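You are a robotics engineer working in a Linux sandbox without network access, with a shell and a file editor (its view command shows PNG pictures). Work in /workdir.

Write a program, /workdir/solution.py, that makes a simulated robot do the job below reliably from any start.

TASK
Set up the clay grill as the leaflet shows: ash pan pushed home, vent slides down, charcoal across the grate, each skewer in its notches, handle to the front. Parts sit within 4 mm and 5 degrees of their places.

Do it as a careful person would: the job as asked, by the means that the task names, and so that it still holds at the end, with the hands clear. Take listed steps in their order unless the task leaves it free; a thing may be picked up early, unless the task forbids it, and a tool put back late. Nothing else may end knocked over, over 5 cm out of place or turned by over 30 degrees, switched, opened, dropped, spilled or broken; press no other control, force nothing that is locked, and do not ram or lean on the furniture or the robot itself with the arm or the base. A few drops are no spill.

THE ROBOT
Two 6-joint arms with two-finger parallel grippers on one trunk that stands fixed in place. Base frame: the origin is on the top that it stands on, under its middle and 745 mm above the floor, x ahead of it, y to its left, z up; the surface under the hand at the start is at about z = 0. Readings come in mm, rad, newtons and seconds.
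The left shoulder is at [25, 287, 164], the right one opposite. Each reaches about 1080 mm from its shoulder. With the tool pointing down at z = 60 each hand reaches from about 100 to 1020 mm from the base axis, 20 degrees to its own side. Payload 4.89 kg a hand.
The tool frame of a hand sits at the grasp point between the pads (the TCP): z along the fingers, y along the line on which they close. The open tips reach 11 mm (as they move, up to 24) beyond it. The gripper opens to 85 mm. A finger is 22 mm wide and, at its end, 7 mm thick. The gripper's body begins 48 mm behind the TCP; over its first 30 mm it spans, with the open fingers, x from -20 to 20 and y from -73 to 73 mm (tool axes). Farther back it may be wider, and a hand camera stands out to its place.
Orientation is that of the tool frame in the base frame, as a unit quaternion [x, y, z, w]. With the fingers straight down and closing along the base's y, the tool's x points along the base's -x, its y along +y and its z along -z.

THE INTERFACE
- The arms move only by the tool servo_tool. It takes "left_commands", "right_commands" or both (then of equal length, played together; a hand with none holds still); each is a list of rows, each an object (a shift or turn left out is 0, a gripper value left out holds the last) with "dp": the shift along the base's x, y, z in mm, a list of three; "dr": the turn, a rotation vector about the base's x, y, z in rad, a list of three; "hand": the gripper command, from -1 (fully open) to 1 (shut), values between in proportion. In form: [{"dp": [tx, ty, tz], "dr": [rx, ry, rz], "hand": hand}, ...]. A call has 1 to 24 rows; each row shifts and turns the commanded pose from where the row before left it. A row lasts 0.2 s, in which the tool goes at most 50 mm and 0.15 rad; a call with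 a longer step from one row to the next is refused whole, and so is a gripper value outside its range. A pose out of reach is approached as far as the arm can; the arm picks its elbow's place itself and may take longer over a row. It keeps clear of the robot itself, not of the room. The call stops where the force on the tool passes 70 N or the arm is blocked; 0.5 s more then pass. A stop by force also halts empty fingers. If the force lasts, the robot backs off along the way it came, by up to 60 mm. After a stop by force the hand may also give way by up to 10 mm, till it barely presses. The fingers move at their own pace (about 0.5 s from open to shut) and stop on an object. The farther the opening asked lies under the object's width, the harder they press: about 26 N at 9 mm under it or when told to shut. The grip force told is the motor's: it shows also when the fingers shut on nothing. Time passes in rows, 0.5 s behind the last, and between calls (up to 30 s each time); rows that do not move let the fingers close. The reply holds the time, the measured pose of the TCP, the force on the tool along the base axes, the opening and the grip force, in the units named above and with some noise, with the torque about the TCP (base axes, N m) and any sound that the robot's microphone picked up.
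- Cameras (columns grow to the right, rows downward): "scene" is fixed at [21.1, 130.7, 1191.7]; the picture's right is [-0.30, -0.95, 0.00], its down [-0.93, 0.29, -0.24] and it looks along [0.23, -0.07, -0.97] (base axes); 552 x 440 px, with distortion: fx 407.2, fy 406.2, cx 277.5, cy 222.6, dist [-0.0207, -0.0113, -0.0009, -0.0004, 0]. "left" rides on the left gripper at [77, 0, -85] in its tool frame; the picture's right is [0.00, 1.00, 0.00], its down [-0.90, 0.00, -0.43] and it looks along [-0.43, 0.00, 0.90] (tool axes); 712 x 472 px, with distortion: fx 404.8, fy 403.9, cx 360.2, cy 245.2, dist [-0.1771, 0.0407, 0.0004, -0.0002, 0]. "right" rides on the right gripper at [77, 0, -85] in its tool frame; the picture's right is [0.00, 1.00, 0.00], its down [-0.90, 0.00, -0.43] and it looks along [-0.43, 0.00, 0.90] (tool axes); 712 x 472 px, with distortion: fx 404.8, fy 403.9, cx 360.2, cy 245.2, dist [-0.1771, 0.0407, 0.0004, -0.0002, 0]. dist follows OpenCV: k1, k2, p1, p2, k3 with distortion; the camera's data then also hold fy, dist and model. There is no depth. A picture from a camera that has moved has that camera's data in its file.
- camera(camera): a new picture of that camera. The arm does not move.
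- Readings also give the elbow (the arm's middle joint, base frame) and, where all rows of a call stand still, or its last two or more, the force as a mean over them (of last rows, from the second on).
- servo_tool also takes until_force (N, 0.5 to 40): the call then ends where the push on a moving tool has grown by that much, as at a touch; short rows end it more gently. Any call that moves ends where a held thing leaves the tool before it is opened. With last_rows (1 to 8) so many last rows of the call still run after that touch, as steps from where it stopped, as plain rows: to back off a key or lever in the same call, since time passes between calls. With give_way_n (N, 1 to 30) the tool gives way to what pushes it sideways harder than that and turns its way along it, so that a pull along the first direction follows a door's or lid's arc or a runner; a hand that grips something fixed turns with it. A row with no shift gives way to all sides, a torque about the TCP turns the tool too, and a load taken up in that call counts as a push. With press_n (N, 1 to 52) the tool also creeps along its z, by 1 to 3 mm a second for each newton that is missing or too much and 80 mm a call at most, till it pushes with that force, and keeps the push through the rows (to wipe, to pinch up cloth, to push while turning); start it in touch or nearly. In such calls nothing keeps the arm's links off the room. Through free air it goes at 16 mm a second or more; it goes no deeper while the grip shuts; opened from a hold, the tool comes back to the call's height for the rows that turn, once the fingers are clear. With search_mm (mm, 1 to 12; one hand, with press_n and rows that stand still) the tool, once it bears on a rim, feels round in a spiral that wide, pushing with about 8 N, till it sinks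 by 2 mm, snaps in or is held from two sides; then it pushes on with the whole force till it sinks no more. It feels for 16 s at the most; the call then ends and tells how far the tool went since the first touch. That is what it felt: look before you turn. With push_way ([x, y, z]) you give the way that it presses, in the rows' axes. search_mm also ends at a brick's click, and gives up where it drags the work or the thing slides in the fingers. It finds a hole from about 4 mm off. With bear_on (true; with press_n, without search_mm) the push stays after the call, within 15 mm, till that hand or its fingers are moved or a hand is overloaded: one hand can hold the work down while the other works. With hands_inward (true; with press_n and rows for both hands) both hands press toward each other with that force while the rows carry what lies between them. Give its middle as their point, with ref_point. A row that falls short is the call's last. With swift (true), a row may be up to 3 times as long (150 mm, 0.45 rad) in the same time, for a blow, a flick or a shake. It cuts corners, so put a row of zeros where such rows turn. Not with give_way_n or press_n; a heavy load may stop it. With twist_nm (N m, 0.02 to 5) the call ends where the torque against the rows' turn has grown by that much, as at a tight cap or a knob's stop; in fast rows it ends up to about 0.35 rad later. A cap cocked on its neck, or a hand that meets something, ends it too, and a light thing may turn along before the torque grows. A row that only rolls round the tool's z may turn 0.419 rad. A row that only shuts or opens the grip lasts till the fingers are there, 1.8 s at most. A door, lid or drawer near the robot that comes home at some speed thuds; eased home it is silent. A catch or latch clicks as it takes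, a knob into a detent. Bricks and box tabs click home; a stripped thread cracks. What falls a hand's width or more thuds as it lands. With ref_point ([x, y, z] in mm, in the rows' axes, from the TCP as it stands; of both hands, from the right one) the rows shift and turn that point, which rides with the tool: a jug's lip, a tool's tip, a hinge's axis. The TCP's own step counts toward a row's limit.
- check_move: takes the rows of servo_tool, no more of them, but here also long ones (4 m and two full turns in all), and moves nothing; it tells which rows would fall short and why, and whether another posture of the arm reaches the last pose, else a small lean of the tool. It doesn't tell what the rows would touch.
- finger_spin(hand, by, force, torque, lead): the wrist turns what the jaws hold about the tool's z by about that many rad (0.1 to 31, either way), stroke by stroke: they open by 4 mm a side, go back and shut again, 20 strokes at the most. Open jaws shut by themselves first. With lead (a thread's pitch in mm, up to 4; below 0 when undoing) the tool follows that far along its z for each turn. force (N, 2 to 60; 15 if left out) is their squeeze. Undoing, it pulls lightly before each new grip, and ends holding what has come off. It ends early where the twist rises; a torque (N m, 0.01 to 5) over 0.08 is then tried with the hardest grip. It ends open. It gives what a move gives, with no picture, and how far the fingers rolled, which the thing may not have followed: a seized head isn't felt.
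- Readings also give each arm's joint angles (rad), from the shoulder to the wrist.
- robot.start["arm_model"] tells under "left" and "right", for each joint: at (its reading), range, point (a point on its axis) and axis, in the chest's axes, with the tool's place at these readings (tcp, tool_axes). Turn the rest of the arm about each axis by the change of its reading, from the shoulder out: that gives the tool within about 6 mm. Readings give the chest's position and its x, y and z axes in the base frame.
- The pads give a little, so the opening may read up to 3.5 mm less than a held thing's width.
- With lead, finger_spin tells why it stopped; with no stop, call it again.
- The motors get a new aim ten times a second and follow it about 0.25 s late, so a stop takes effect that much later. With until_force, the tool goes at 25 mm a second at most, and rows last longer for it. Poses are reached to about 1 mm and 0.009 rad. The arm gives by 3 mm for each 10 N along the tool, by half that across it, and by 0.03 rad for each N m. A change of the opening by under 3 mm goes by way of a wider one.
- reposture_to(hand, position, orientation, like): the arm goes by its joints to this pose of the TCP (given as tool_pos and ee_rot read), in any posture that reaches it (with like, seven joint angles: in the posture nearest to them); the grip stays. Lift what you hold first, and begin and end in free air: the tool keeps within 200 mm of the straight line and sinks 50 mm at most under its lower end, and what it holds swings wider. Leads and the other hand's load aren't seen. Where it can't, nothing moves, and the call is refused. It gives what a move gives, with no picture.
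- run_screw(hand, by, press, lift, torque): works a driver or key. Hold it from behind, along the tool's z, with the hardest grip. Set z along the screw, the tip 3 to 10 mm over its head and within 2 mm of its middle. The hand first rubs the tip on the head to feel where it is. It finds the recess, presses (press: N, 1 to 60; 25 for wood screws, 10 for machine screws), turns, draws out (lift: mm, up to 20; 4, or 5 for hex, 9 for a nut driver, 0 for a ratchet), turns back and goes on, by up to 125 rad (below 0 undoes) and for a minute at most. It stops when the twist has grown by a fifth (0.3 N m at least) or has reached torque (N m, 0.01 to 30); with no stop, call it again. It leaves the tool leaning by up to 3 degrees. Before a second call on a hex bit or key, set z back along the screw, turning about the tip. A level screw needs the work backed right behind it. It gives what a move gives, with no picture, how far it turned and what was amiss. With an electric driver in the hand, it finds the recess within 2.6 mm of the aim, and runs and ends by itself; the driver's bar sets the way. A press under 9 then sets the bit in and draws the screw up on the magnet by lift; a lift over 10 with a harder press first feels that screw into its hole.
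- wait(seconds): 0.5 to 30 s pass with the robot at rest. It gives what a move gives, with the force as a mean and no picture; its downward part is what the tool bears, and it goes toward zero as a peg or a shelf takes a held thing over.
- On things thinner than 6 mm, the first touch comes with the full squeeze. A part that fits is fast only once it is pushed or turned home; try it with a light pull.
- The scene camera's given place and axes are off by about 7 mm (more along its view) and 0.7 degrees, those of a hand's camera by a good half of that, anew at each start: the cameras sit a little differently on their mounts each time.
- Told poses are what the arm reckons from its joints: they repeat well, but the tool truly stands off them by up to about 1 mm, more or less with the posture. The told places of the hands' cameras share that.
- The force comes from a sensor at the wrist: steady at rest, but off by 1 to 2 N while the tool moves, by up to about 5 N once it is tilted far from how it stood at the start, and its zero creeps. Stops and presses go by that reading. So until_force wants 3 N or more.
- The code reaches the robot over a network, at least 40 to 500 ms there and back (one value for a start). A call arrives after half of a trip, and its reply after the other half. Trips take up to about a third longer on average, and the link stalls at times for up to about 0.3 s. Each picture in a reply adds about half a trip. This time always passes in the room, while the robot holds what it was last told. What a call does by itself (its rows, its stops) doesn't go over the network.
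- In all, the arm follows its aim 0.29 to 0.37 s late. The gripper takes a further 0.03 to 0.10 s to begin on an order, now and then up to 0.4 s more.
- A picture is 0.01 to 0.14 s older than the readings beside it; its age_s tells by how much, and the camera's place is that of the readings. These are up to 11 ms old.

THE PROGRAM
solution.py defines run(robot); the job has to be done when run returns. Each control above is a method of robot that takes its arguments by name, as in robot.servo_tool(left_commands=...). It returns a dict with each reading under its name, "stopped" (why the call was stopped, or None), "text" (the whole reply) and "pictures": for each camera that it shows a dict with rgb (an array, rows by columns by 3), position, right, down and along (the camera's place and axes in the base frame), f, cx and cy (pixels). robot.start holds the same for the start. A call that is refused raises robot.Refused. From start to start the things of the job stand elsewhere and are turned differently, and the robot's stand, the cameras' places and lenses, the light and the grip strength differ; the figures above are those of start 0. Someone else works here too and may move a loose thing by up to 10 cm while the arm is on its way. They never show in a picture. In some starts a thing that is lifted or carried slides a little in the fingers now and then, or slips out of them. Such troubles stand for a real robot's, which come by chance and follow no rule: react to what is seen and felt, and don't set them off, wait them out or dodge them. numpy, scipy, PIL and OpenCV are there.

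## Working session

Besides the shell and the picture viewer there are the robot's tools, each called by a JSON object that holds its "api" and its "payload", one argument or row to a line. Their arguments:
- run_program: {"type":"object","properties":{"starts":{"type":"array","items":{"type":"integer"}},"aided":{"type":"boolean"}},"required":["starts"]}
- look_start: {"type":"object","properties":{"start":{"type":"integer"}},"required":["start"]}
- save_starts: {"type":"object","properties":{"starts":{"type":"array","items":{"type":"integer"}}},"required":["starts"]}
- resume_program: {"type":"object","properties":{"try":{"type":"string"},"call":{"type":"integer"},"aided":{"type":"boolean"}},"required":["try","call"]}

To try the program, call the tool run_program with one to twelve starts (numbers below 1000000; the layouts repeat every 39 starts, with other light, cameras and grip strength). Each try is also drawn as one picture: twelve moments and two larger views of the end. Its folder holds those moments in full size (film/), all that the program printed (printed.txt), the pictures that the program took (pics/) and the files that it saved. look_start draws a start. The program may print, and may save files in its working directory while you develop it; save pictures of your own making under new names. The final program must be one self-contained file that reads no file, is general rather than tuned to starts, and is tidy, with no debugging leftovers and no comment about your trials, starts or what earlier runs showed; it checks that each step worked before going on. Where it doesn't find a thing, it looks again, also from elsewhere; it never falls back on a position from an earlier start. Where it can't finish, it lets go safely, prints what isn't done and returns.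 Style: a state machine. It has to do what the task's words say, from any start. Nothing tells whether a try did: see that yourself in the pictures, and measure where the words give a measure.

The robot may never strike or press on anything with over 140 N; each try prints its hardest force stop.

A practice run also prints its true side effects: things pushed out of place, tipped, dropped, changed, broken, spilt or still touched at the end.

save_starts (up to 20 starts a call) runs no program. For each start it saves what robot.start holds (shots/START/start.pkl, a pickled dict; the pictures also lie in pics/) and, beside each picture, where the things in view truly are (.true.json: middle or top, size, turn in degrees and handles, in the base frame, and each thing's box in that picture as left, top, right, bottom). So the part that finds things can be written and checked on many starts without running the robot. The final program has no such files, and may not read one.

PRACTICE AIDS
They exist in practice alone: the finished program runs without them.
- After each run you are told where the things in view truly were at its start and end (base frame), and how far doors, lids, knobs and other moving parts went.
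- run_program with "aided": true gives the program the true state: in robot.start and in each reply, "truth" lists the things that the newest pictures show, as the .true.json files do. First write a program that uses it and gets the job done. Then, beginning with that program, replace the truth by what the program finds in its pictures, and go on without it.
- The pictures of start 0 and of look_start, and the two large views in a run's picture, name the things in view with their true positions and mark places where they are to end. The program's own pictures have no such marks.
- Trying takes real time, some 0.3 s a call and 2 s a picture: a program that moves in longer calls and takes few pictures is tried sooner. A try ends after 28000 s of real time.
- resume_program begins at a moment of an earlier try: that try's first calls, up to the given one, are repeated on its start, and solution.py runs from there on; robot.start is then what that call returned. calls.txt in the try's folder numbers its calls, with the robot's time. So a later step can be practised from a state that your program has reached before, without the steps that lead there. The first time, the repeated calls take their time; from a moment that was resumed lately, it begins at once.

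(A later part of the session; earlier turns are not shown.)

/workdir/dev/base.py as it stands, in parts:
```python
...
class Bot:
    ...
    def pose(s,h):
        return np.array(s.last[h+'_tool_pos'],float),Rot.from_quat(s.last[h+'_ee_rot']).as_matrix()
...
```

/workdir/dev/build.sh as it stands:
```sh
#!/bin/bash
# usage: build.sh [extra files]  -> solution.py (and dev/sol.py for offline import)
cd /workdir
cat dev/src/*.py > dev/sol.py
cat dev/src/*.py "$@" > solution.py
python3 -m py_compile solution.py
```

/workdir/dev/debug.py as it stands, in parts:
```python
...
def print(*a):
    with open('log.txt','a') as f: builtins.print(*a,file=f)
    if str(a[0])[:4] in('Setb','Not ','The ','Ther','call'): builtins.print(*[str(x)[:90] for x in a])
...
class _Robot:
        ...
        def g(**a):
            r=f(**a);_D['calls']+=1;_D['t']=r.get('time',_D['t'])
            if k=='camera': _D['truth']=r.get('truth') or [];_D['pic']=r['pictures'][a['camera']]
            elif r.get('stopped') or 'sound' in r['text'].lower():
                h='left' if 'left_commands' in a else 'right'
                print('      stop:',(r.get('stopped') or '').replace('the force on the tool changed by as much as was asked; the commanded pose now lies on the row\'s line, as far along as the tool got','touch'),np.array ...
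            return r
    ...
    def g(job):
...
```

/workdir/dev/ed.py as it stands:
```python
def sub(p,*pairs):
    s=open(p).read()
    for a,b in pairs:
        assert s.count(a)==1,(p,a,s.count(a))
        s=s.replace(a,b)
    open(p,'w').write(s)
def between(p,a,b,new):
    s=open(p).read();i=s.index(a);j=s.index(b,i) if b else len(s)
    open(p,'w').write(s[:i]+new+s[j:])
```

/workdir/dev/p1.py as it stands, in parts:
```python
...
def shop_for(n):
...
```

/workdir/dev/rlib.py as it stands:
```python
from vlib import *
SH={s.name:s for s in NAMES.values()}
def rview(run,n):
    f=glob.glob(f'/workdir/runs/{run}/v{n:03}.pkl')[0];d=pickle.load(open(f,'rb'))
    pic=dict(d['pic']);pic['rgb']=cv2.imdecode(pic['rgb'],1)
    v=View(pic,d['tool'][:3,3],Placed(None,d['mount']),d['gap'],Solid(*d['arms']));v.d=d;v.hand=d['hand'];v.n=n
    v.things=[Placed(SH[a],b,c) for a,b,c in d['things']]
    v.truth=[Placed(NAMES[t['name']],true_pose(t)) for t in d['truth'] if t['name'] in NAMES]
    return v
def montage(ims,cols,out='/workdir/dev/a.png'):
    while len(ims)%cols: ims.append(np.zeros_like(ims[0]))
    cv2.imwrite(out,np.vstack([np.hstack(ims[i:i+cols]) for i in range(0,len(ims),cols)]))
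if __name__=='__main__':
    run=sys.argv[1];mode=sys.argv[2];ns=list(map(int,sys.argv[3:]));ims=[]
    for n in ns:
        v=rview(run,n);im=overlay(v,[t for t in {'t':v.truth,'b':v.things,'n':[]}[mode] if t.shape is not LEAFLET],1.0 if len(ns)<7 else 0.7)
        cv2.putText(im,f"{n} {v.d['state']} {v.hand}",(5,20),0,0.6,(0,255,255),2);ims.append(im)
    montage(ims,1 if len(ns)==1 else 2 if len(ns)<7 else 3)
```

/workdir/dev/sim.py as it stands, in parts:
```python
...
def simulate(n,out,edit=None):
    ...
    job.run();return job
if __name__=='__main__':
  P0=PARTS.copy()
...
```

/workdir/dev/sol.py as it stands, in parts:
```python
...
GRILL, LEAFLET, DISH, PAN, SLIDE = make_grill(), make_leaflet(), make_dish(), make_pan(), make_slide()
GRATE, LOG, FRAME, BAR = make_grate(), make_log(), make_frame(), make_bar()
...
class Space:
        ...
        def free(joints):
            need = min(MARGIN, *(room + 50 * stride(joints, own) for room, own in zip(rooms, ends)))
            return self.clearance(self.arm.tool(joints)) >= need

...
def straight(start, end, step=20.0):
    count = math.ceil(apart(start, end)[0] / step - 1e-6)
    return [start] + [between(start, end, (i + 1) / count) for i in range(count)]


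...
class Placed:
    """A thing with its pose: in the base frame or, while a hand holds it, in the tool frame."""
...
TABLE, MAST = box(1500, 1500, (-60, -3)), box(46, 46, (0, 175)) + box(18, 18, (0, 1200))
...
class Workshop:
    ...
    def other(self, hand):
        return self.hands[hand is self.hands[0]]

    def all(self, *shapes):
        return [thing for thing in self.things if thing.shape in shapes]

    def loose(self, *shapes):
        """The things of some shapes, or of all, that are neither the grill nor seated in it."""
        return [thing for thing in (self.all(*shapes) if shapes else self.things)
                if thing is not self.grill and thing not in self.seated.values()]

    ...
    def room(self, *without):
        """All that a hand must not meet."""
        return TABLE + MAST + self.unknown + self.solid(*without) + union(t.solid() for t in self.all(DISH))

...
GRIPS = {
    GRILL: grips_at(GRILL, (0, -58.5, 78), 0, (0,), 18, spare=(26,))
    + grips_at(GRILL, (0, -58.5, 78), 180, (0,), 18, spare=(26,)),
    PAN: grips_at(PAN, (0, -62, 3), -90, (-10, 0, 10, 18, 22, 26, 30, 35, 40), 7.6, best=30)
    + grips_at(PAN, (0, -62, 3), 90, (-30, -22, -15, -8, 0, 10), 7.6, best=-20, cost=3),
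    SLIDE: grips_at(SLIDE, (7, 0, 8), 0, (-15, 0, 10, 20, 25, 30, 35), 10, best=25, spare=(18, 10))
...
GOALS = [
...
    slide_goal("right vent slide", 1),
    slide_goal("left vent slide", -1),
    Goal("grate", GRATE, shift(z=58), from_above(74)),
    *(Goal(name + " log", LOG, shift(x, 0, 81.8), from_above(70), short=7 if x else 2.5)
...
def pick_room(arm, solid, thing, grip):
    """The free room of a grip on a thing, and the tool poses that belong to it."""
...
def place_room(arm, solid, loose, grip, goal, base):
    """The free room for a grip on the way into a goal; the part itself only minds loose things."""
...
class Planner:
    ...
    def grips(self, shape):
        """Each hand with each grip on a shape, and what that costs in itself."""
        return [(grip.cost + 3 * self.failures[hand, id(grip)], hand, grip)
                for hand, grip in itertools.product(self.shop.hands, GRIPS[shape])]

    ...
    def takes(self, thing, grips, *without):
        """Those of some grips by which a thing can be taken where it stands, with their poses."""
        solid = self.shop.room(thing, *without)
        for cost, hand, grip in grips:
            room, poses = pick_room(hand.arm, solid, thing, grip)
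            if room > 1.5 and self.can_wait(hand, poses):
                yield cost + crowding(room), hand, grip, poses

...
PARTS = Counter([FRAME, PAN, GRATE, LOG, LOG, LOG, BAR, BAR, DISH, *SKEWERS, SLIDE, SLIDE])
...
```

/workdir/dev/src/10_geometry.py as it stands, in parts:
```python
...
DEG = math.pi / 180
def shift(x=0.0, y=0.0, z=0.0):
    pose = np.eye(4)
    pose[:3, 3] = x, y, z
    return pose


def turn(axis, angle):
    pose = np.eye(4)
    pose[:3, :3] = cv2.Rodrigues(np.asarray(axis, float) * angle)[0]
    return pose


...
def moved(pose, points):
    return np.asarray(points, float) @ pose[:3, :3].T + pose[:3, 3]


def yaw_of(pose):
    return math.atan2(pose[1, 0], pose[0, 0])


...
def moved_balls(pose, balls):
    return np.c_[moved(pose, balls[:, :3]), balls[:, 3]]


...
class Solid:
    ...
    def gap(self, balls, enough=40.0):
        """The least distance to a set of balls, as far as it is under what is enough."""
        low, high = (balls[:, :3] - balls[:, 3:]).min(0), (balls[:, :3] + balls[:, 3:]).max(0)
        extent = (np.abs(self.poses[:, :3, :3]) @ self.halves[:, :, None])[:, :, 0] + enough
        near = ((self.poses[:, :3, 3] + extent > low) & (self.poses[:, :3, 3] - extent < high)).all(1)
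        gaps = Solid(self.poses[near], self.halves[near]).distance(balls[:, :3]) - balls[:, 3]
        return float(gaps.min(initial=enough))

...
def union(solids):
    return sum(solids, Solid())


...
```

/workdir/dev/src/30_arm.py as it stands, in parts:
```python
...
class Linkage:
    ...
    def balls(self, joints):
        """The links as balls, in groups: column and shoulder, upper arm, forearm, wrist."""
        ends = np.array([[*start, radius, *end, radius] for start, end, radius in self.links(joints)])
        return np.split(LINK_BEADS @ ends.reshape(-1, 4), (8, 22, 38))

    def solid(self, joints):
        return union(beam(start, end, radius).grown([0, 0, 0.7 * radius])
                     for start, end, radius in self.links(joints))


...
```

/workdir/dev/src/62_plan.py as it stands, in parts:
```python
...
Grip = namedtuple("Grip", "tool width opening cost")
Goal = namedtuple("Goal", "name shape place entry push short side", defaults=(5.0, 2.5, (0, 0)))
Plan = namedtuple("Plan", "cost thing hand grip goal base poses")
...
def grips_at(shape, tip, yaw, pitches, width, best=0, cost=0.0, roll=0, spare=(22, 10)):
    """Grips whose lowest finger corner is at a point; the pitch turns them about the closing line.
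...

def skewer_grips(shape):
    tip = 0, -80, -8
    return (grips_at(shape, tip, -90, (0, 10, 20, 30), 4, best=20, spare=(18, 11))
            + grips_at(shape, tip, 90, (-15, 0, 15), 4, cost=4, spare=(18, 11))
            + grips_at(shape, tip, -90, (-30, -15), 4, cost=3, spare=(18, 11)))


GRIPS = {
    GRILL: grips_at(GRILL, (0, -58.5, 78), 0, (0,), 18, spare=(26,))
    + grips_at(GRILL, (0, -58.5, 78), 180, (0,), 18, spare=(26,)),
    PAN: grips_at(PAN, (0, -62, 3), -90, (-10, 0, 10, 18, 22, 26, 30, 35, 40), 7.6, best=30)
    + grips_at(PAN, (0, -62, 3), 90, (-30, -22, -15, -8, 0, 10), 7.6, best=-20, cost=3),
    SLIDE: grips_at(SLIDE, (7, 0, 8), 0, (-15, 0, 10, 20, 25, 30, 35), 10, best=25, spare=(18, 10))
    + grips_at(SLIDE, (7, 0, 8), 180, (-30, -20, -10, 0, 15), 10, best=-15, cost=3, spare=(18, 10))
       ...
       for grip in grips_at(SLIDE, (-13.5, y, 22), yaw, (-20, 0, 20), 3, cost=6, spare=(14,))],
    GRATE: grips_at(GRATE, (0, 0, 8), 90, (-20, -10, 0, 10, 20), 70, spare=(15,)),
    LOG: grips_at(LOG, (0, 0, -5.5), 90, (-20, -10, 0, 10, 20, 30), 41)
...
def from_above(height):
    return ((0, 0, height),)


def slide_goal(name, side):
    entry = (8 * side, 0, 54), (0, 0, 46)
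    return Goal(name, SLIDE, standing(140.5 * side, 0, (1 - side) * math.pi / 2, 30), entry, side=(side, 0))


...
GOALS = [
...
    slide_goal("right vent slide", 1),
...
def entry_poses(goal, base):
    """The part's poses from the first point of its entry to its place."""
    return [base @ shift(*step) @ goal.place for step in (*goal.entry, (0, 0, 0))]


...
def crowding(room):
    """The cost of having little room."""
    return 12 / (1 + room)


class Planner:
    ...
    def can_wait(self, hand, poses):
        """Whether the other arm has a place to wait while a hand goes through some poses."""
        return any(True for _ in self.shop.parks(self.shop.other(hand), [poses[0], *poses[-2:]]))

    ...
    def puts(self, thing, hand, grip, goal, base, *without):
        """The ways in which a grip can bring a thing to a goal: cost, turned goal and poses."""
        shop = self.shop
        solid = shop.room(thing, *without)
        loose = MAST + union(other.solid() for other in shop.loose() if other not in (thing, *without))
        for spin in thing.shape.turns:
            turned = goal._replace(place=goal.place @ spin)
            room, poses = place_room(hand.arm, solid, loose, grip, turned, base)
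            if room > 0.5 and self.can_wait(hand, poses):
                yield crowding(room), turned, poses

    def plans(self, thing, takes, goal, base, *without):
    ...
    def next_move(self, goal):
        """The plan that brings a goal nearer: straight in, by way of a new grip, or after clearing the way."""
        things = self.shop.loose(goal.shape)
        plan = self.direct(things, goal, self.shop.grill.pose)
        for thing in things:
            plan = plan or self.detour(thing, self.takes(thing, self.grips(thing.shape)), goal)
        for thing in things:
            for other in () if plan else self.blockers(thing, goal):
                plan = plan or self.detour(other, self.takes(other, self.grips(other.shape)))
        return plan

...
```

```bash
cd /workdir/dev && cat > top.py <<'E'
from sim import *
def topview(shop,mark=(),sc=0.55,title=''):
    W,H=int(1250*sc),int(860*sc);im=np.full((H,W,3),235,np.uint8)
    px=lambda p:np.c_[(620-p[:,1])*sc,(820-p[:,0])*sc].round().astype(np.int32)
    def draw(solid,c):
        for P,h in sorted(zip(solid.poses,solid.halves),key=lambda a:a[0][2,3]+a[1][2]):
            q=cv2.convexHull(px(moved(P,np.array(list(itertools.product((-1,1),repeat=3)))*h)));cv2.fillPoly(im,[q],c);cv2.polylines(im,[q],1,(60,60,60),1)
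    draw(MAST,(120,120,120))
    for y in(-420,420): cv2.circle(im,tuple(px(np.array([[60,y]]))[0].tolist()),int(62*sc),(120,120,120),-1)
    for t in sorted(shop.things,key=lambda t:t.pose[2,3]+(t.shape is not DISH)):
        draw(t.solid(),(0,0,255) if t in mark else {DISH:(220,170,120),GRILL:(255,255,255),LEAFLET:(200,220,220)}.get(t.shape,(170,170,170)))
    cv2.putText(im,title,(5,20),0,0.7,(0,0,0),2);return im
if __name__=='__main__':
  P0=PARTS.copy();ims=[]
  for n in map(int,sys.argv[1:]):
    PARTS.clear();PARTS.update(P0);job=simulate(n,[]);shop=job.shop;pl=job.planner
    goal=next((g for g in GOALS if g.name not in shop.seated),None)
    if not goal: continue
    T=shop.loose(goal.shape);ims.append(topview(shop,T,title=f'{n} {goal.name}'))
    for t in T:
        for h in shop.hands:
            G=GRIPS[t.shape];solid=shop.room(t);loose=MAST+union(o.solid() for o in shop.loose() if o is not t)
            a=np.array([pick_room(h.arm,solid,t,g)[0] for g in G]);a0=np.array([pick_room(h.arm,TABLE,t,g)[0] for g in G])
            b=np.array([max(place_room(h.arm,solid,loose,g,goal._replace(place=goal.place@s),shop.grill.pose)[0] for s in t.shape.turns) for g in G])
            print(n,goal.name,t.pose[:2,3].round(),round(yaw_of(t.pose)/DEG),h.name,'pick',(a>1.5).sum(),round(a.max(),1),'alone',(a0>1.5).sum(),'place',(b>0.5).sum(),round(b.max(),1),'takes',len(list(pl.takes(t,[x for x in pl.grips(t.shape) if x[1] is h]))))
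  from rlib import montage
  montage(ims,3)
E
export OMP_NUM_THREADS=1 OPENBLAS_NUM_THREADS=1; tail -1 sim0.txt | cut -c1-300; python3 top.py 3 6 8 19 21 37 2 9 22 0 13 28
```

```text
38 11 1903 [slide r25/7 ->[ 280. -414.]] pan:l10/6 sli:r25/3 sli:r0/8 gra:r0/2 log:r0/3 log:r0/3 log:r20/9 fra:r28/7 bar:r25/5 bar:r25/5 ske:r20/5 ske:r0/9 ske:r20/4 OK
2 left vent slide [ 447. -148.] 88 left pick 0 -0.4 alone 28 place 20 7.1 takes 0
2 left vent slide [ 447. -148.] 88 right pick 0 -0.4 alone 28 place 18 7.1 takes 0
9 left vent slide [ 489. -246.] 77 left pick 0 -4.3 alone 28 place 20 7.1 takes 0
9 left vent slide [ 489. -246.] 77 right pick 0 -4.3 alone 28 place 20 7.1 takes 0
22 grate [212. 429.] -97 left pick 0 -2.2 alone 0 place 10 29.5 takes 0
22 grate [212. 429.] -97 right pick 0 -1.2 alone 10 place 10 29.5 takes 0
0 leek skewer [ 355. -492.] -119 left pick 0 -5.3 alone 12 place 18 6.5 takes 0
0 leek skewer [ 355. -492.] -119 right pick 0 -6.1 alone 4 place 18 6.5 takes 0
13 leek skewer [ 546. -403.] -88 left pick 0 -2.5 alone 8 place 18 6.5 takes 0
13 leek skewer [ 546. -403.] -88 right pick 0 -2.5 alone 16 place 18 6.5 takes 0
28 leek skewer [ 467. -400.] 157 left pick 0 -3.0 alone 12 place 18 6.5 takes 0
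28 leek skewer [ 467. -400.] 157 right pick 0 -3.0 alone 18 place 18 6.5 takes 0
```

View /workdir/dev/a.png

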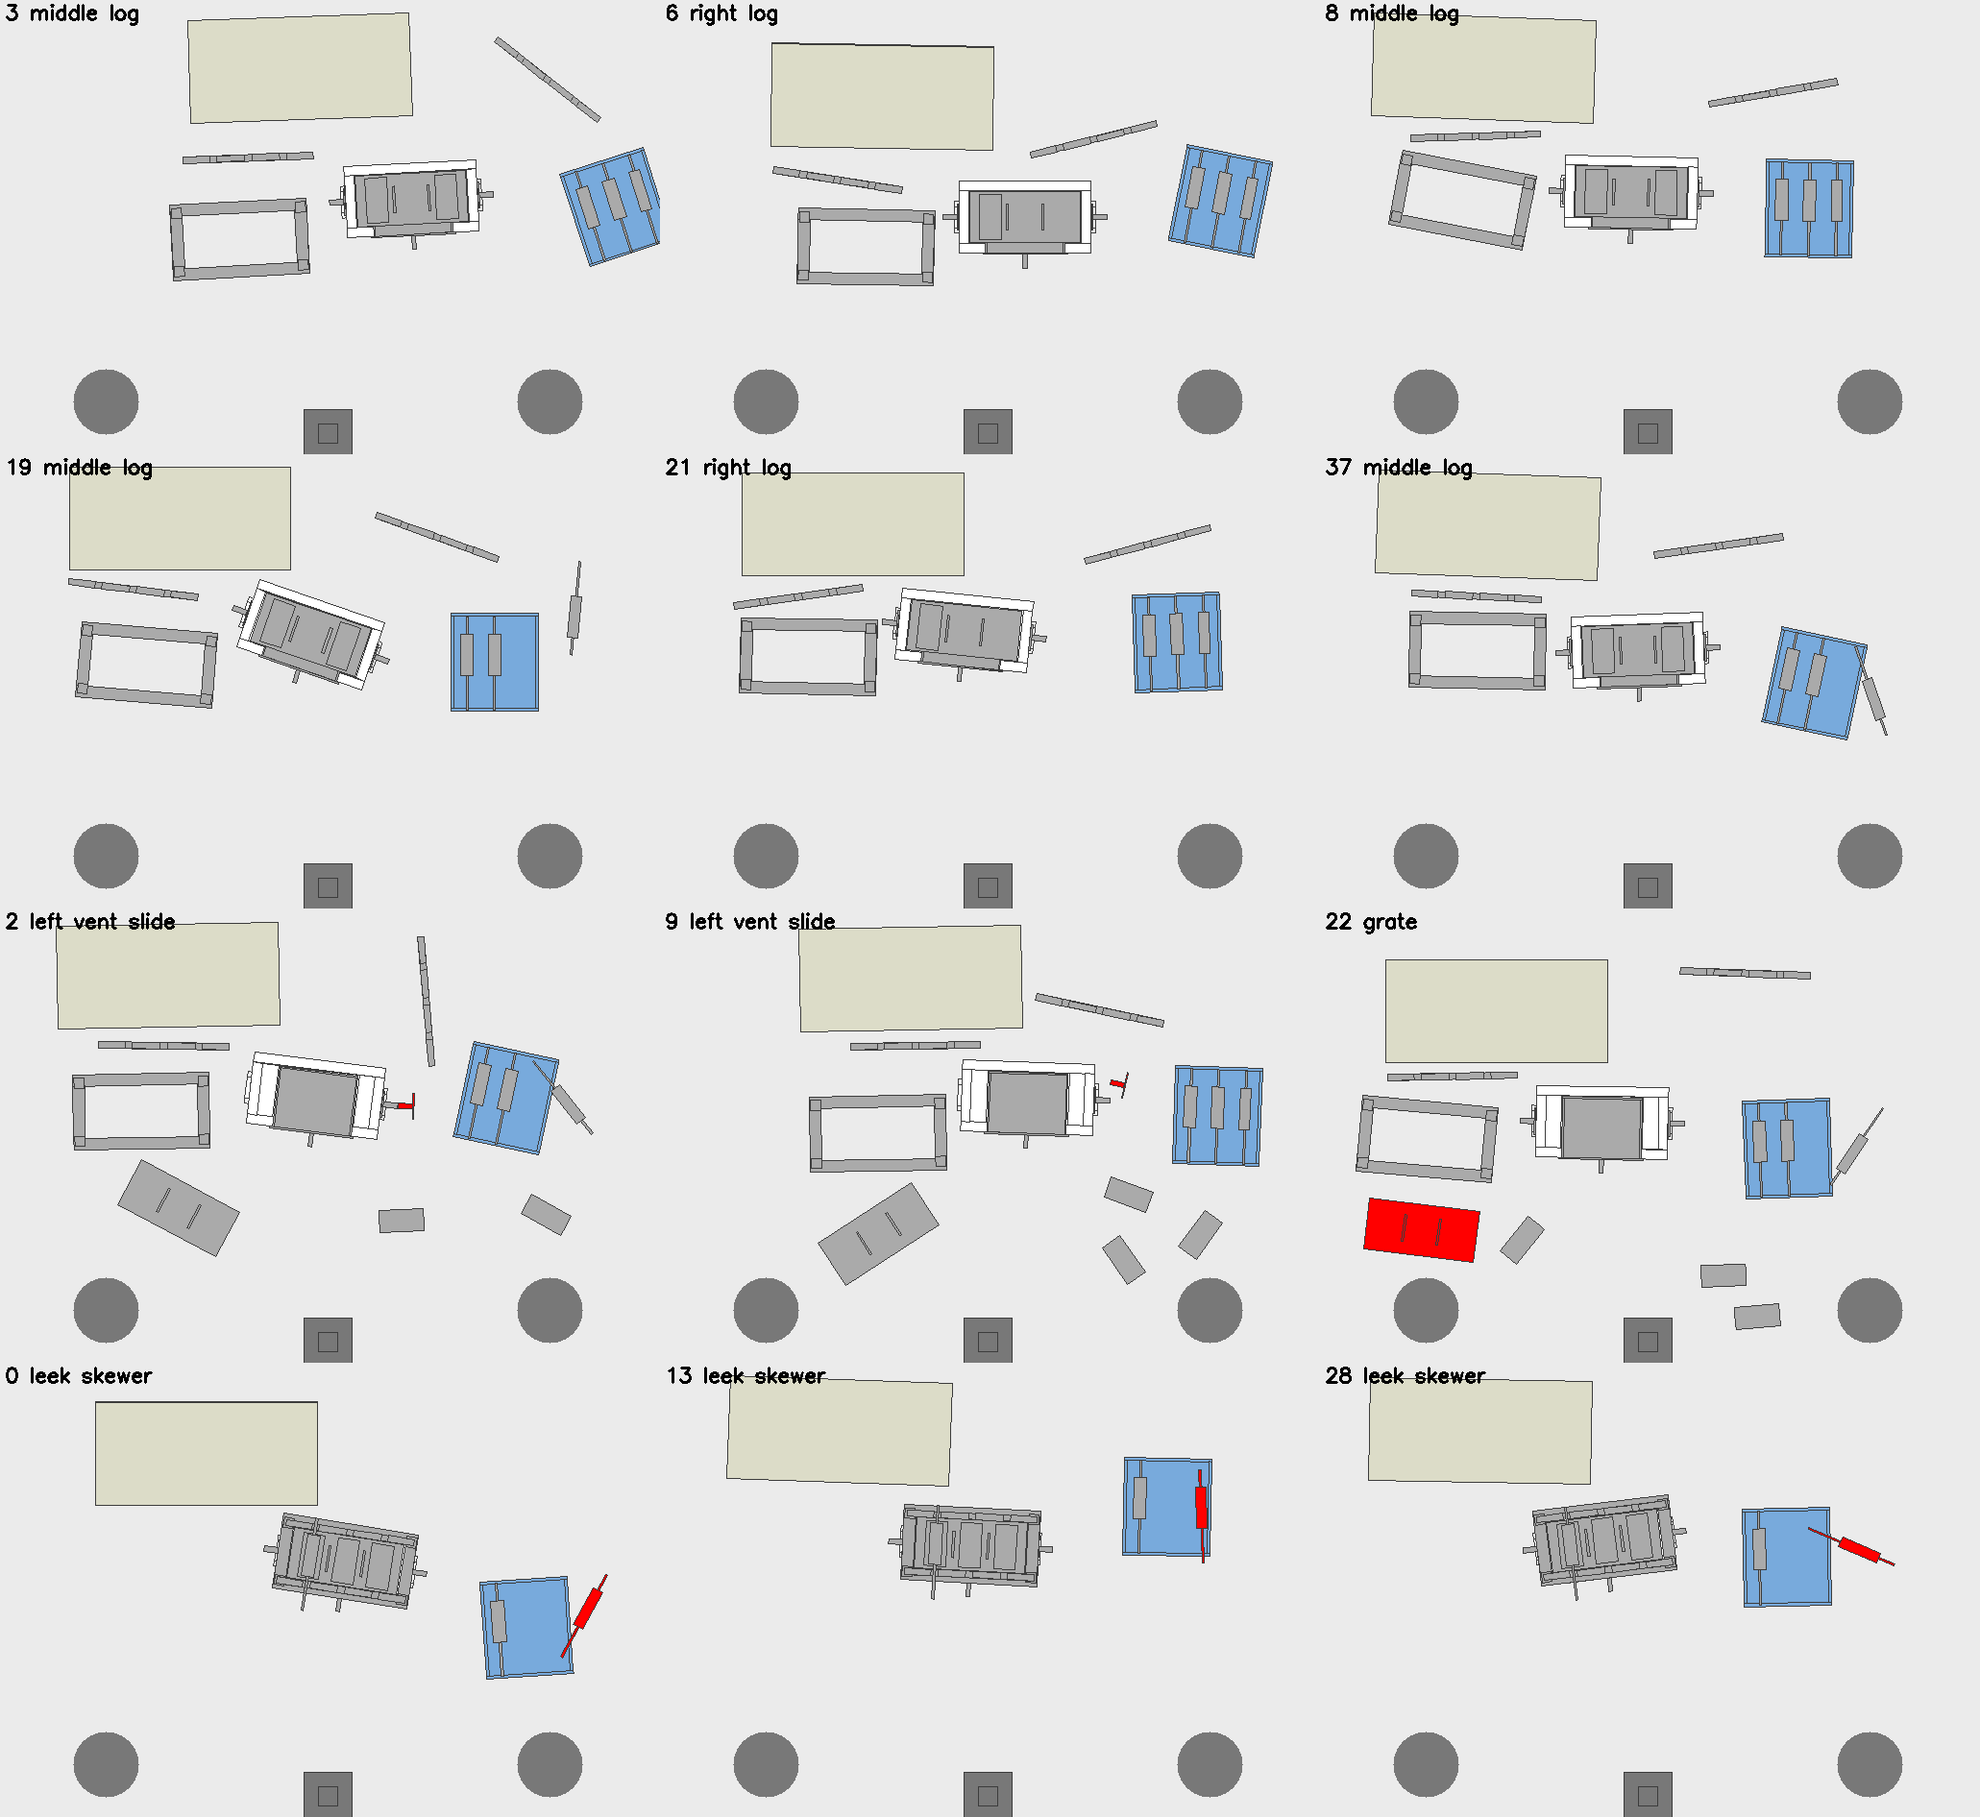

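```bash
cd /workdir/dev && python3 - <<'E'
from ed import *
between('src/62_plan.py','def skewer_grips','GRIPS = {','''def skewer_grips(shape):
    """Grips on the stick alone, for the food is soft: best deep on the handle, else where it is free."""
    grips = []
    for (y, far), (z, shallow) in itertools.product(((-80, 0), (-93, 2), (-56, 3), (57, 4)), ((-8, 0), (-4.5, 4))):
        yaw, cost = math.copysign(90, y), far + shallow
        grips += grips_at(shape, (0, y, z), yaw, (0, 10, 20, 30), 4, best=20, cost=cost, spare=(18, 11))
        grips += grips_at(shape, (0, y, z), yaw, (-30, -15), 4, cost=cost + 3, spare=(14,))
        grips += grips_at(shape, (0, y, z), -yaw, (-15, 0, 15), 4, cost=cost + 4, spare=(14,))
    return grips


''')
sub('src/62_plan.py',("(-20, -10, 0, 10, 20), 70, spare=(15,))","(-50, -40, -30, -20, -10, 0, 10, 20, 30, 40, 50), 70, spare=(15,))"),
("""        things = self.shop.loose(goal.shape)
""","""        things, place = self.shop.loose(goal.shape), (self.shop.grill.pose @ goal.place)[:2, 3]
        things = [thing for thing in things if math.dist(thing.pose[:2, 3], place) < 70] or things
"""))
E
./build.sh dev/debug.py; export OMP_NUM_THREADS=1 OPENBLAS_NUM_THREADS=1; cat > d2.py <<'E'
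from sim import *
P0=PARTS.copy()
for n in (0,19,38):
  for dx in (0,25):
    def edit(shop):
        g=shop.all(GRILL)[0];g.pose=g.pose@shift(dx)@turn(Z,math.pi)
        print('   nearest',sorted((round(g.solid().gap(t.balls(),100)),t.shape.name) for t in shop.things if t is not g)[:3])
    out=[];PARTS.clear();PARTS.update(P0);job=simulate(n,out,edit);print(n,dx,' '.join(out)[:300],flush=True)
E
(python3 d2.py > sim0.txt 2>&1 &); python3 sim.py 2 9 22 0 13 28 | cut -c1-300; sleep 20; cat sim0.txt
```

```text
2 7 1280 pan:l22/4 sli:r0/10 sli:l25/3 gra:r0/2 log:l0/3 log:l20/10 <There is no way to bring the middle log to its place.> <Not done: middle log, rim frame, back bar, front bar, dumpling skewer, leek skewer, meatball skewer>
9 1 422 pan:r30/4 <There is no way to bring the right vent slide to its place.> <Not done: right vent slide, left vent slide, grate, left log, right log, middle log, rim frame, back bar, front bar, dumpling skewer, leek skewer, meatball skewer>
22 14 2037 pan:l22/4 sli:l25/3 sli:l10/4 gra:r30/6 log:l0/3 log:r0/3 log:r10/8 fra:r28/7 bar:r25/5 bar:l25/5 ske:l20/4 ske:r20/5 ske:l20/4 OK
0 16 2291 pan:r22/4 sli:l0/9 sli:r25/3 gra:r0/3 log:l0/3 log:r0/3 log:l0/7 fra:r28/7 bar:r25/5 bar:l25/5 ske:l15/9 [skewer r20/11 ->[ 520. -489.]] ske:r20/5 ske:l0/8 OK
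13 16 1996 pan:l22/4 sli:l25/3 sli:l25/3 gra:r0/2 log:l0/3 log:r0/3 log:l20/9 fra:r28/7 bar:l25/5 bar:l25/5 ske:l20/4 ske:l20/11 ske:l20/4 OK
28 16 1911 pan:l26/4 sli:l25/3 sli:l20/6 gra:l20/4 log:l0/3 log:l0/3 log:l0/7 fra:r28/7 bar:l25/5 bar:l25/5 ske:l20/4 [skewer r20/11 ->[ 440. -427.]] ske:r20/4 ske:l20/4 OK
   nearest [(24, 'leaflet'), (27, 'ash pan'), (39, 'vent slide')]
0 0 <There is no way to bring the ash pan to its place.> <Not done: ash pan, right vent slide, left vent slide, grate, left log, right log, middle log, rim frame, back bar, front bar, dumpling skewer, leek skewer, meatball skewer>
   nearest [(14, 'vent slide'), (27, 'ash pan'), (27, 'leaflet')]
0 25 pan:r22/5 sli:r25/3 <There is no way to bring the left vent slide to its place.> <Not done: left vent slide, grate, left log, right log, middle log, rim frame, back bar, front bar, dumpling skewer, leek skewer, meatball skewer>
   nearest [(22, 'leaflet'), (37, 'rim frame'), (39, 'vent slide')]
19 0 pan:l18/7 sli:l25/3 [slide l0/11 ->[ 560. -160.]] sli:l25/3 gra:r0/2 log:r0/3 [log l30/8 ->[ 240. -280.]] log:l0/3 <There is no way to bring the middle log to its place.> <Not done: middle log, rim frame, back bar, front bar, dumpling skewer, leek skewer, meatball skewer>
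   nearest [(20, 'vent slide'), (29, 'leaflet'), (29, 'vent slide')]
19 25 pan:l18/5 sli:l25/3 [slide l0/13 ->[ 560. -200.]] sli:l25/3 gra:r0/2 log:r0/3 [log l30/8 ->[ 240. -280.]] log:l0/3 <There is no way to bring the middle log to its place.> <Not done: middle log, rim frame, back bar, front bar, dumpling skewer, leek skewer, meatball skewer>
   nearest [(28, 'notched bar'), (38, 'ash pan'), (47, 'vent slide')]
38 0 [pan l10/10 ->[ 280. -214.]] pan:r30/5 sli:r25/5 sli:r0/8 gra:r0/2 log:r0/3 log:r0/3 log:r20/9 fra:r28/7 bar:r25/5 bar:r25/5 ske:r20/4 ske:r20/4 ske:r20/4 <The grill is set up.>
   nearest [(22, 'vent slide'), (38, 'ash pan'), (49, 'leaflet')]
38 25 [pan l10/9 ->[ 280. -214.]] pan:r30/4 sli:r25/5 <There is no way to bring the left vent slide to its place.> <Not done: left vent slide, grate, left log, right log, middle log, rim frame, back bar, front bar, dumpling skewer, leek skewer, meatball skewer>
```

```bash
cd /workdir/dev && python3 - <<'E'
from ed import *
between('src/62_plan.py','    SLIDE: grips_at','    GRATE: grips','''    SLIDE: slide_grips(),
''')
sub('src/62_plan.py',("def skewer_grips(shape):",'''def slide_grips():
    """Grips on the tab, by which the slide can go in, and on the plate, by which it can be set elsewhere."""
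    grips = []
    for z, cost in ((8, 0), (19, 2)):
        grips += grips_at(SLIDE, (7, 0, z), 0, (-15, -8, 0, 10, 20, 25, 30, 35), 10, 25, cost, spare=(18, 10))
        grips += grips_at(SLIDE, (7, 0, z), 180, (-30, -20, -10, 0, 8, 15), 10, -15, cost + 3, spare=(18, 10))
    for y, yaw in itertools.product((-18, 18), (-90, 90)):
        grips += grips_at(SLIDE, (-13.5, y, 22), yaw, (-20, 0, 20), 3, cost=6, spare=(14,))
    return grips


def skewer_grips(shape):'''))
E
./build.sh dev/debug.py; export OMP_NUM_THREADS=1 OPENBLAS_NUM_THREADS=1; python3 sim.py 9 | cut -c1-200; cat > d3.py <<'E'
from top import *
from rlib import montage
ims=[]
for n in (0,19,38):
    shop=shop_for(n);g=shop.grill=shop.all(GRILL)[0];t=shop.all(PAN)[0];goal=GOALS[0]
    print(n,g.pose[:2,3],yaw_of(g.pose)/DEG,shop.all(LEAFLET)[0].pose[:2,3],yaw_of(shop.all(LEAFLET)[0].pose)/DEG)
    way=entry_poses(goal,g.pose);L=shop.all(LEAFLET)[0].solid()
    print('  pan to leaflet',[round(L.gap(moved_balls(p,PAN.balls)),1) for p in straight(way[0],way[1],20)])
    print('  hand',max(place_room(h.arm,shop.room(t),MAST,gr,goal,g.pose)[0] for h in shop.hands for gr in GRIPS[PAN]))
    p=Placed(PAN,way[0]);shop.things.append(p);ims.append(topview(shop,[p],0.7,str(n))[:420,100:800].copy())
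montage(ims,3)
E
python3 d3.py
```

```text
9 14 2328 pan:r30/4 sli:l0/11 sli:r10/6 gra:r0/2 log:l0/3 log:r20/7 [log l30/12 ->[ 280. -280.]] log:l0/7 fra:r28/7 bar:r25/5 bar:l25/5 ske:l10/5 ske:r10/7 ske:l10/5 OK
0 [445. -33.] 81.0 [649. 230.] -90.0
  pan to leaflet [-0.6, -1.0, -0.6, 0.2, -0.1, 3.2, 16.6]
  hand 6.514413464563045
19 [479.  33.] 71.0 [699. 280.] -90.0
  pan to leaflet [7.2, 7.0, 7.7, 6.7, 2.5, 9.1, 21.9]
  hand 6.514413464563049
38 [ 470. -285.] 90.0 [690.   7.] -92.0
  pan to leaflet [9.3, 9.5, 3.9, 4.4, 7.5, 19.9, 33.3]
  hand 6.249448669974186
```

View /workdir/dev/a.png

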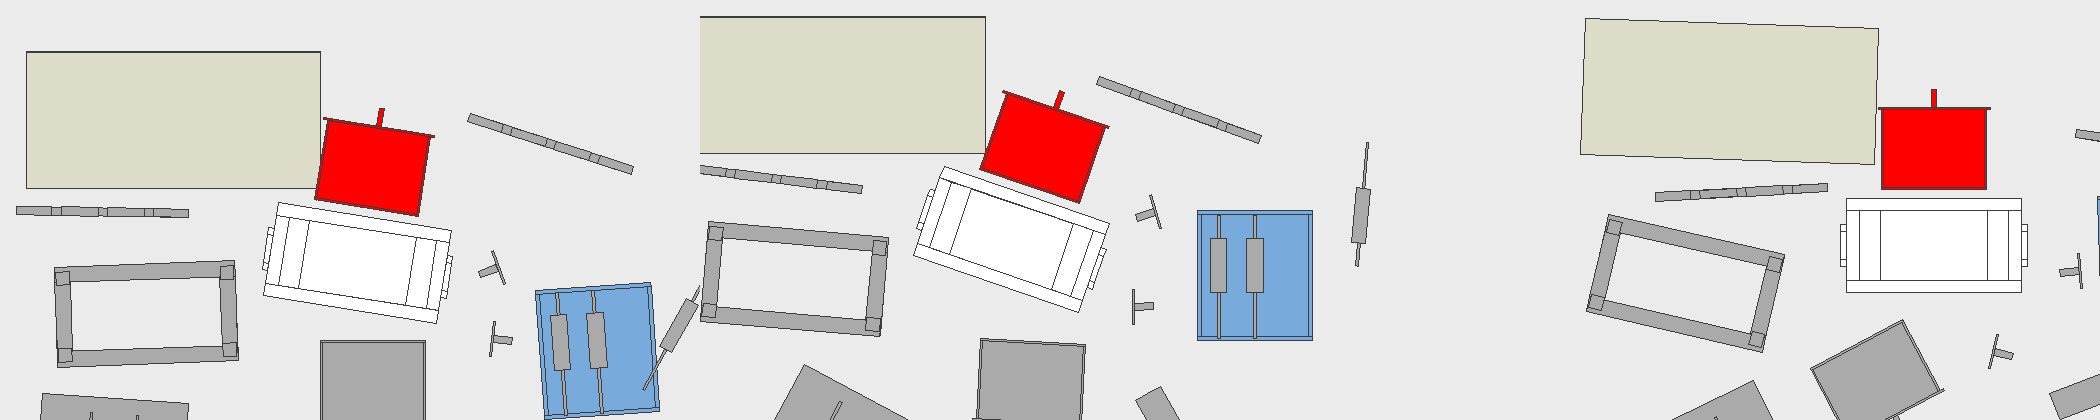

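```bash
cd /workdir && python3 -c "
import cv2,json
im=cv2.imread('start0/pics/000_scene.png');print(im.shape);cv2.imwrite('dev/a.png',cv2.resize(im,None,fx=2.2,fy=2.2,interpolation=cv2.INTER_CUBIC))"; ls start0 start0/pics; ls | head -20
```

```text
(440, 552, 3)
start0:
pics

start0/pics:
000_left.json
000_left.png
000_right.json
000_right.png
000_scene.json
000_scene.png
__pycache__
dev
pics
runs
shots
solution.py
start0
```

View /workdir/dev/a.png

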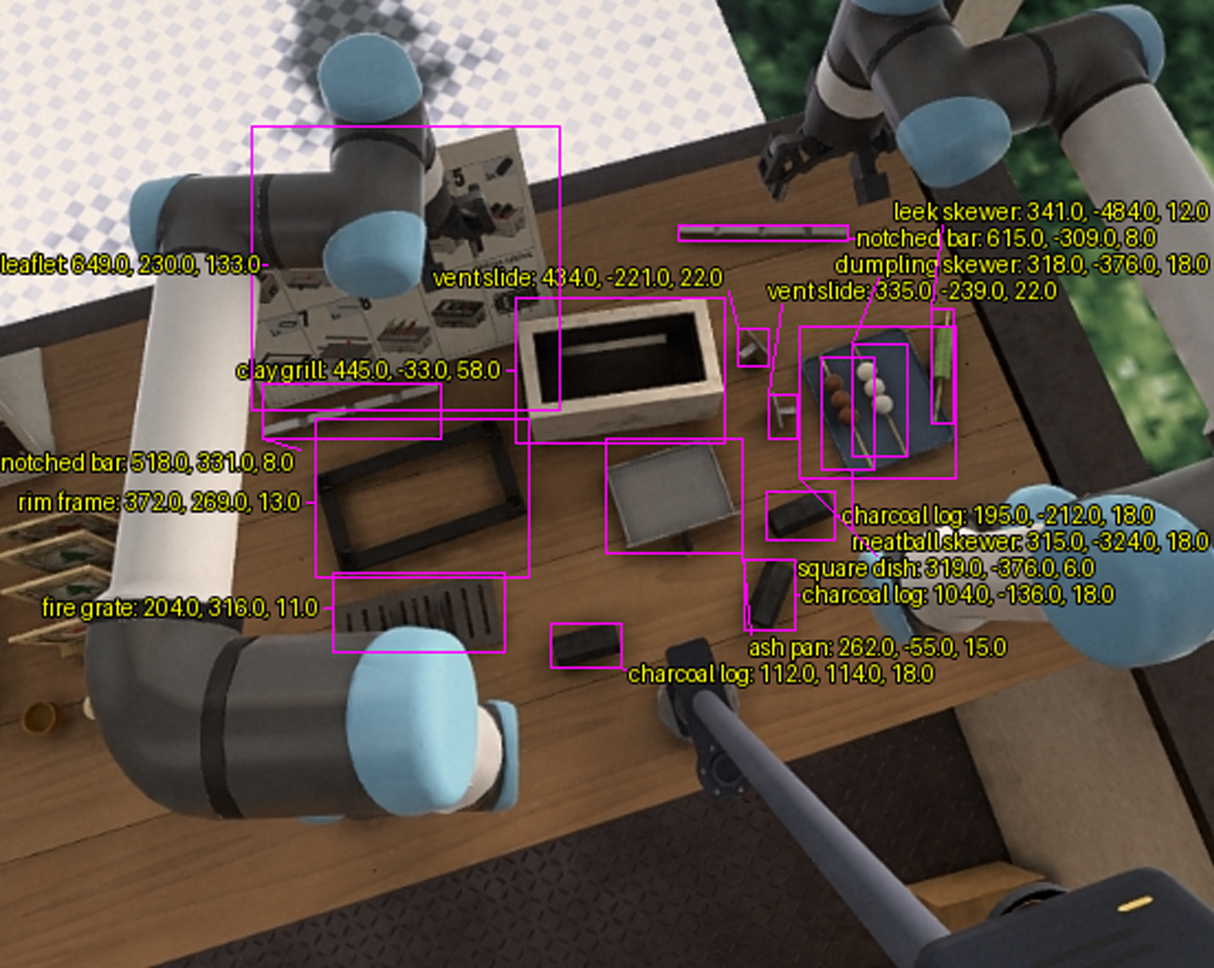

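```bash
cd /workdir/dev && python3 - <<'E'
from ed import *
sub('src/62_plan.py',('"name shape place entry push short side"','"name shape place entries push short side"'),
("    return ((0, 0, height),)","    return [[(0, 0, height)]]"),
("    entry = (8 * side, 0, 54), (0, 0, 46)\n","    entries = [[(8 * side, 0, 54), (0, 0, 46)]]\n"),
("math.pi / 2, 30), entry, side","math.pi / 2, 30), entries, side"),
('''    Goal("ash pan", PAN, shift(0, -24.7, 26), ((0, -127, 5), (0, -25, 3)), side=(0, -1)),''',
'''    Goal("ash pan", PAN, shift(0, -24.7, 26), side=(0, -1),
         entries=[[(8 * side, -127, 5), (1.5 * side, -122, 5), (0, -25, 3)] for side in (0, -1, 1)]),'''),
("(*goal.entry, (0, 0, 0))","(*goal.entries[0], (0, 0, 0))"),
("""        loose = MAST + union(other.solid() for other in shop.loose() if other not in (thing, *without))
        for spin in thing.shape.turns:
            turned = goal._replace(place=goal.place @ spin)
            room, poses = place_room(hand.arm, solid, loose, grip, turned, base)
            if room > 0.5 and self.can_wait(hand, poses):
                yield crowding(room), turned, poses
""","""        leaflets = shop.all(LEAFLET)
        loose = MAST + union(other.solid() for other in shop.loose() if other not in (thing, *without, *leaflets))
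        paper = union(leaflet.solid() for leaflet in leaflets)
        for spin, entry in itertools.product(thing.shape.turns, goal.entries):
            turned = goal._replace(place=goal.place @ spin, entries=[entry])
            room, poses = place_room(hand.arm, solid, loose, grip, turned, base)
            if room > 0.5 and self.can_wait(hand, poses):
                beside = paper.gap(moved_balls(entry_poses(turned, base)[0], thing.shape.balls), 15)
                if beside > 0:
                    yield crowding(room) + crowding(beside), turned, poses
"""),
("""        things, place = self.shop.loose(goal.shape), (self.shop.grill.pose @ goal.place)[:2, 3]
        things = [thing for thing in things if math.dist(thing.pose[:2, 3], place) < 70] or things
""","""        things = self.shop.loose(goal.shape)
        places = [(self.shop.grill.pose @ each.place)[:2, 3] for each in GOALS if each.shape is goal.shape]
        things = [thing for thing in things
                  if any(math.dist(thing.pose[:2, 3], place) < 70 for place in places)] or things
"""))
E
./build.sh dev/debug.py; export OMP_NUM_THREADS=1 OPENBLAS_NUM_THREADS=1; sed -i 's/for dx in (0,25)/for dx in (0,)/' d2.py; (python3 d2.py > sim0.txt 2>&1 &); python3 sim.py 2 9 | cut -c1-200; sleep 15; cat sim0.txt
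```

```text
2 8 1281 pan:l22/5 sli:r0/11 sli:l25/4 gra:r0/2 log:l0/4 log:l20/11 <There is no way to bring the middle log to its place.> <Not done: middle log, rim frame, back bar, front bar, dumpling skewer, leek
9 18 2363 pan:r30/4 sli:l0/11 sli:r10/7 gra:r0/2 log:l0/4 log:r20/8 [log l30/14 ->[ 280. -280.]] log:l0/7 fra:r28/8 bar:r25/6 bar:l25/6 ske:l10/6 ske:r10/8 ske:l10/6 OK
   nearest [(24, 'leaflet'), (27, 'ash pan'), (39, 'vent slide')]
0 0 pan:r22/7 sli:l0/9 sli:r25/3 gra:r0/4 log:l0/4 log:r0/4 log:l0/8 fra:r28/8 bar:r25/6 bar:l25/6 ske:r15/10 [skewer r20/13 ->[ 520. -489.]] ske:r20/5 ske:l0/9 <The grill is set up.>
   nearest [(22, 'leaflet'), (37, 'rim frame'), (39, 'vent slide')]
19 0 pan:l18/6 sli:l25/4 sli:l0/11 gra:r0/2 log:r0/4 [log l30/9 ->[ 240. -280.]] log:l0/4 <There is no way to bring the middle log to its place.> <Not done: middle log, rim frame, back bar, front bar, dumpling skewer, leek skewer, meatball skewer>
```

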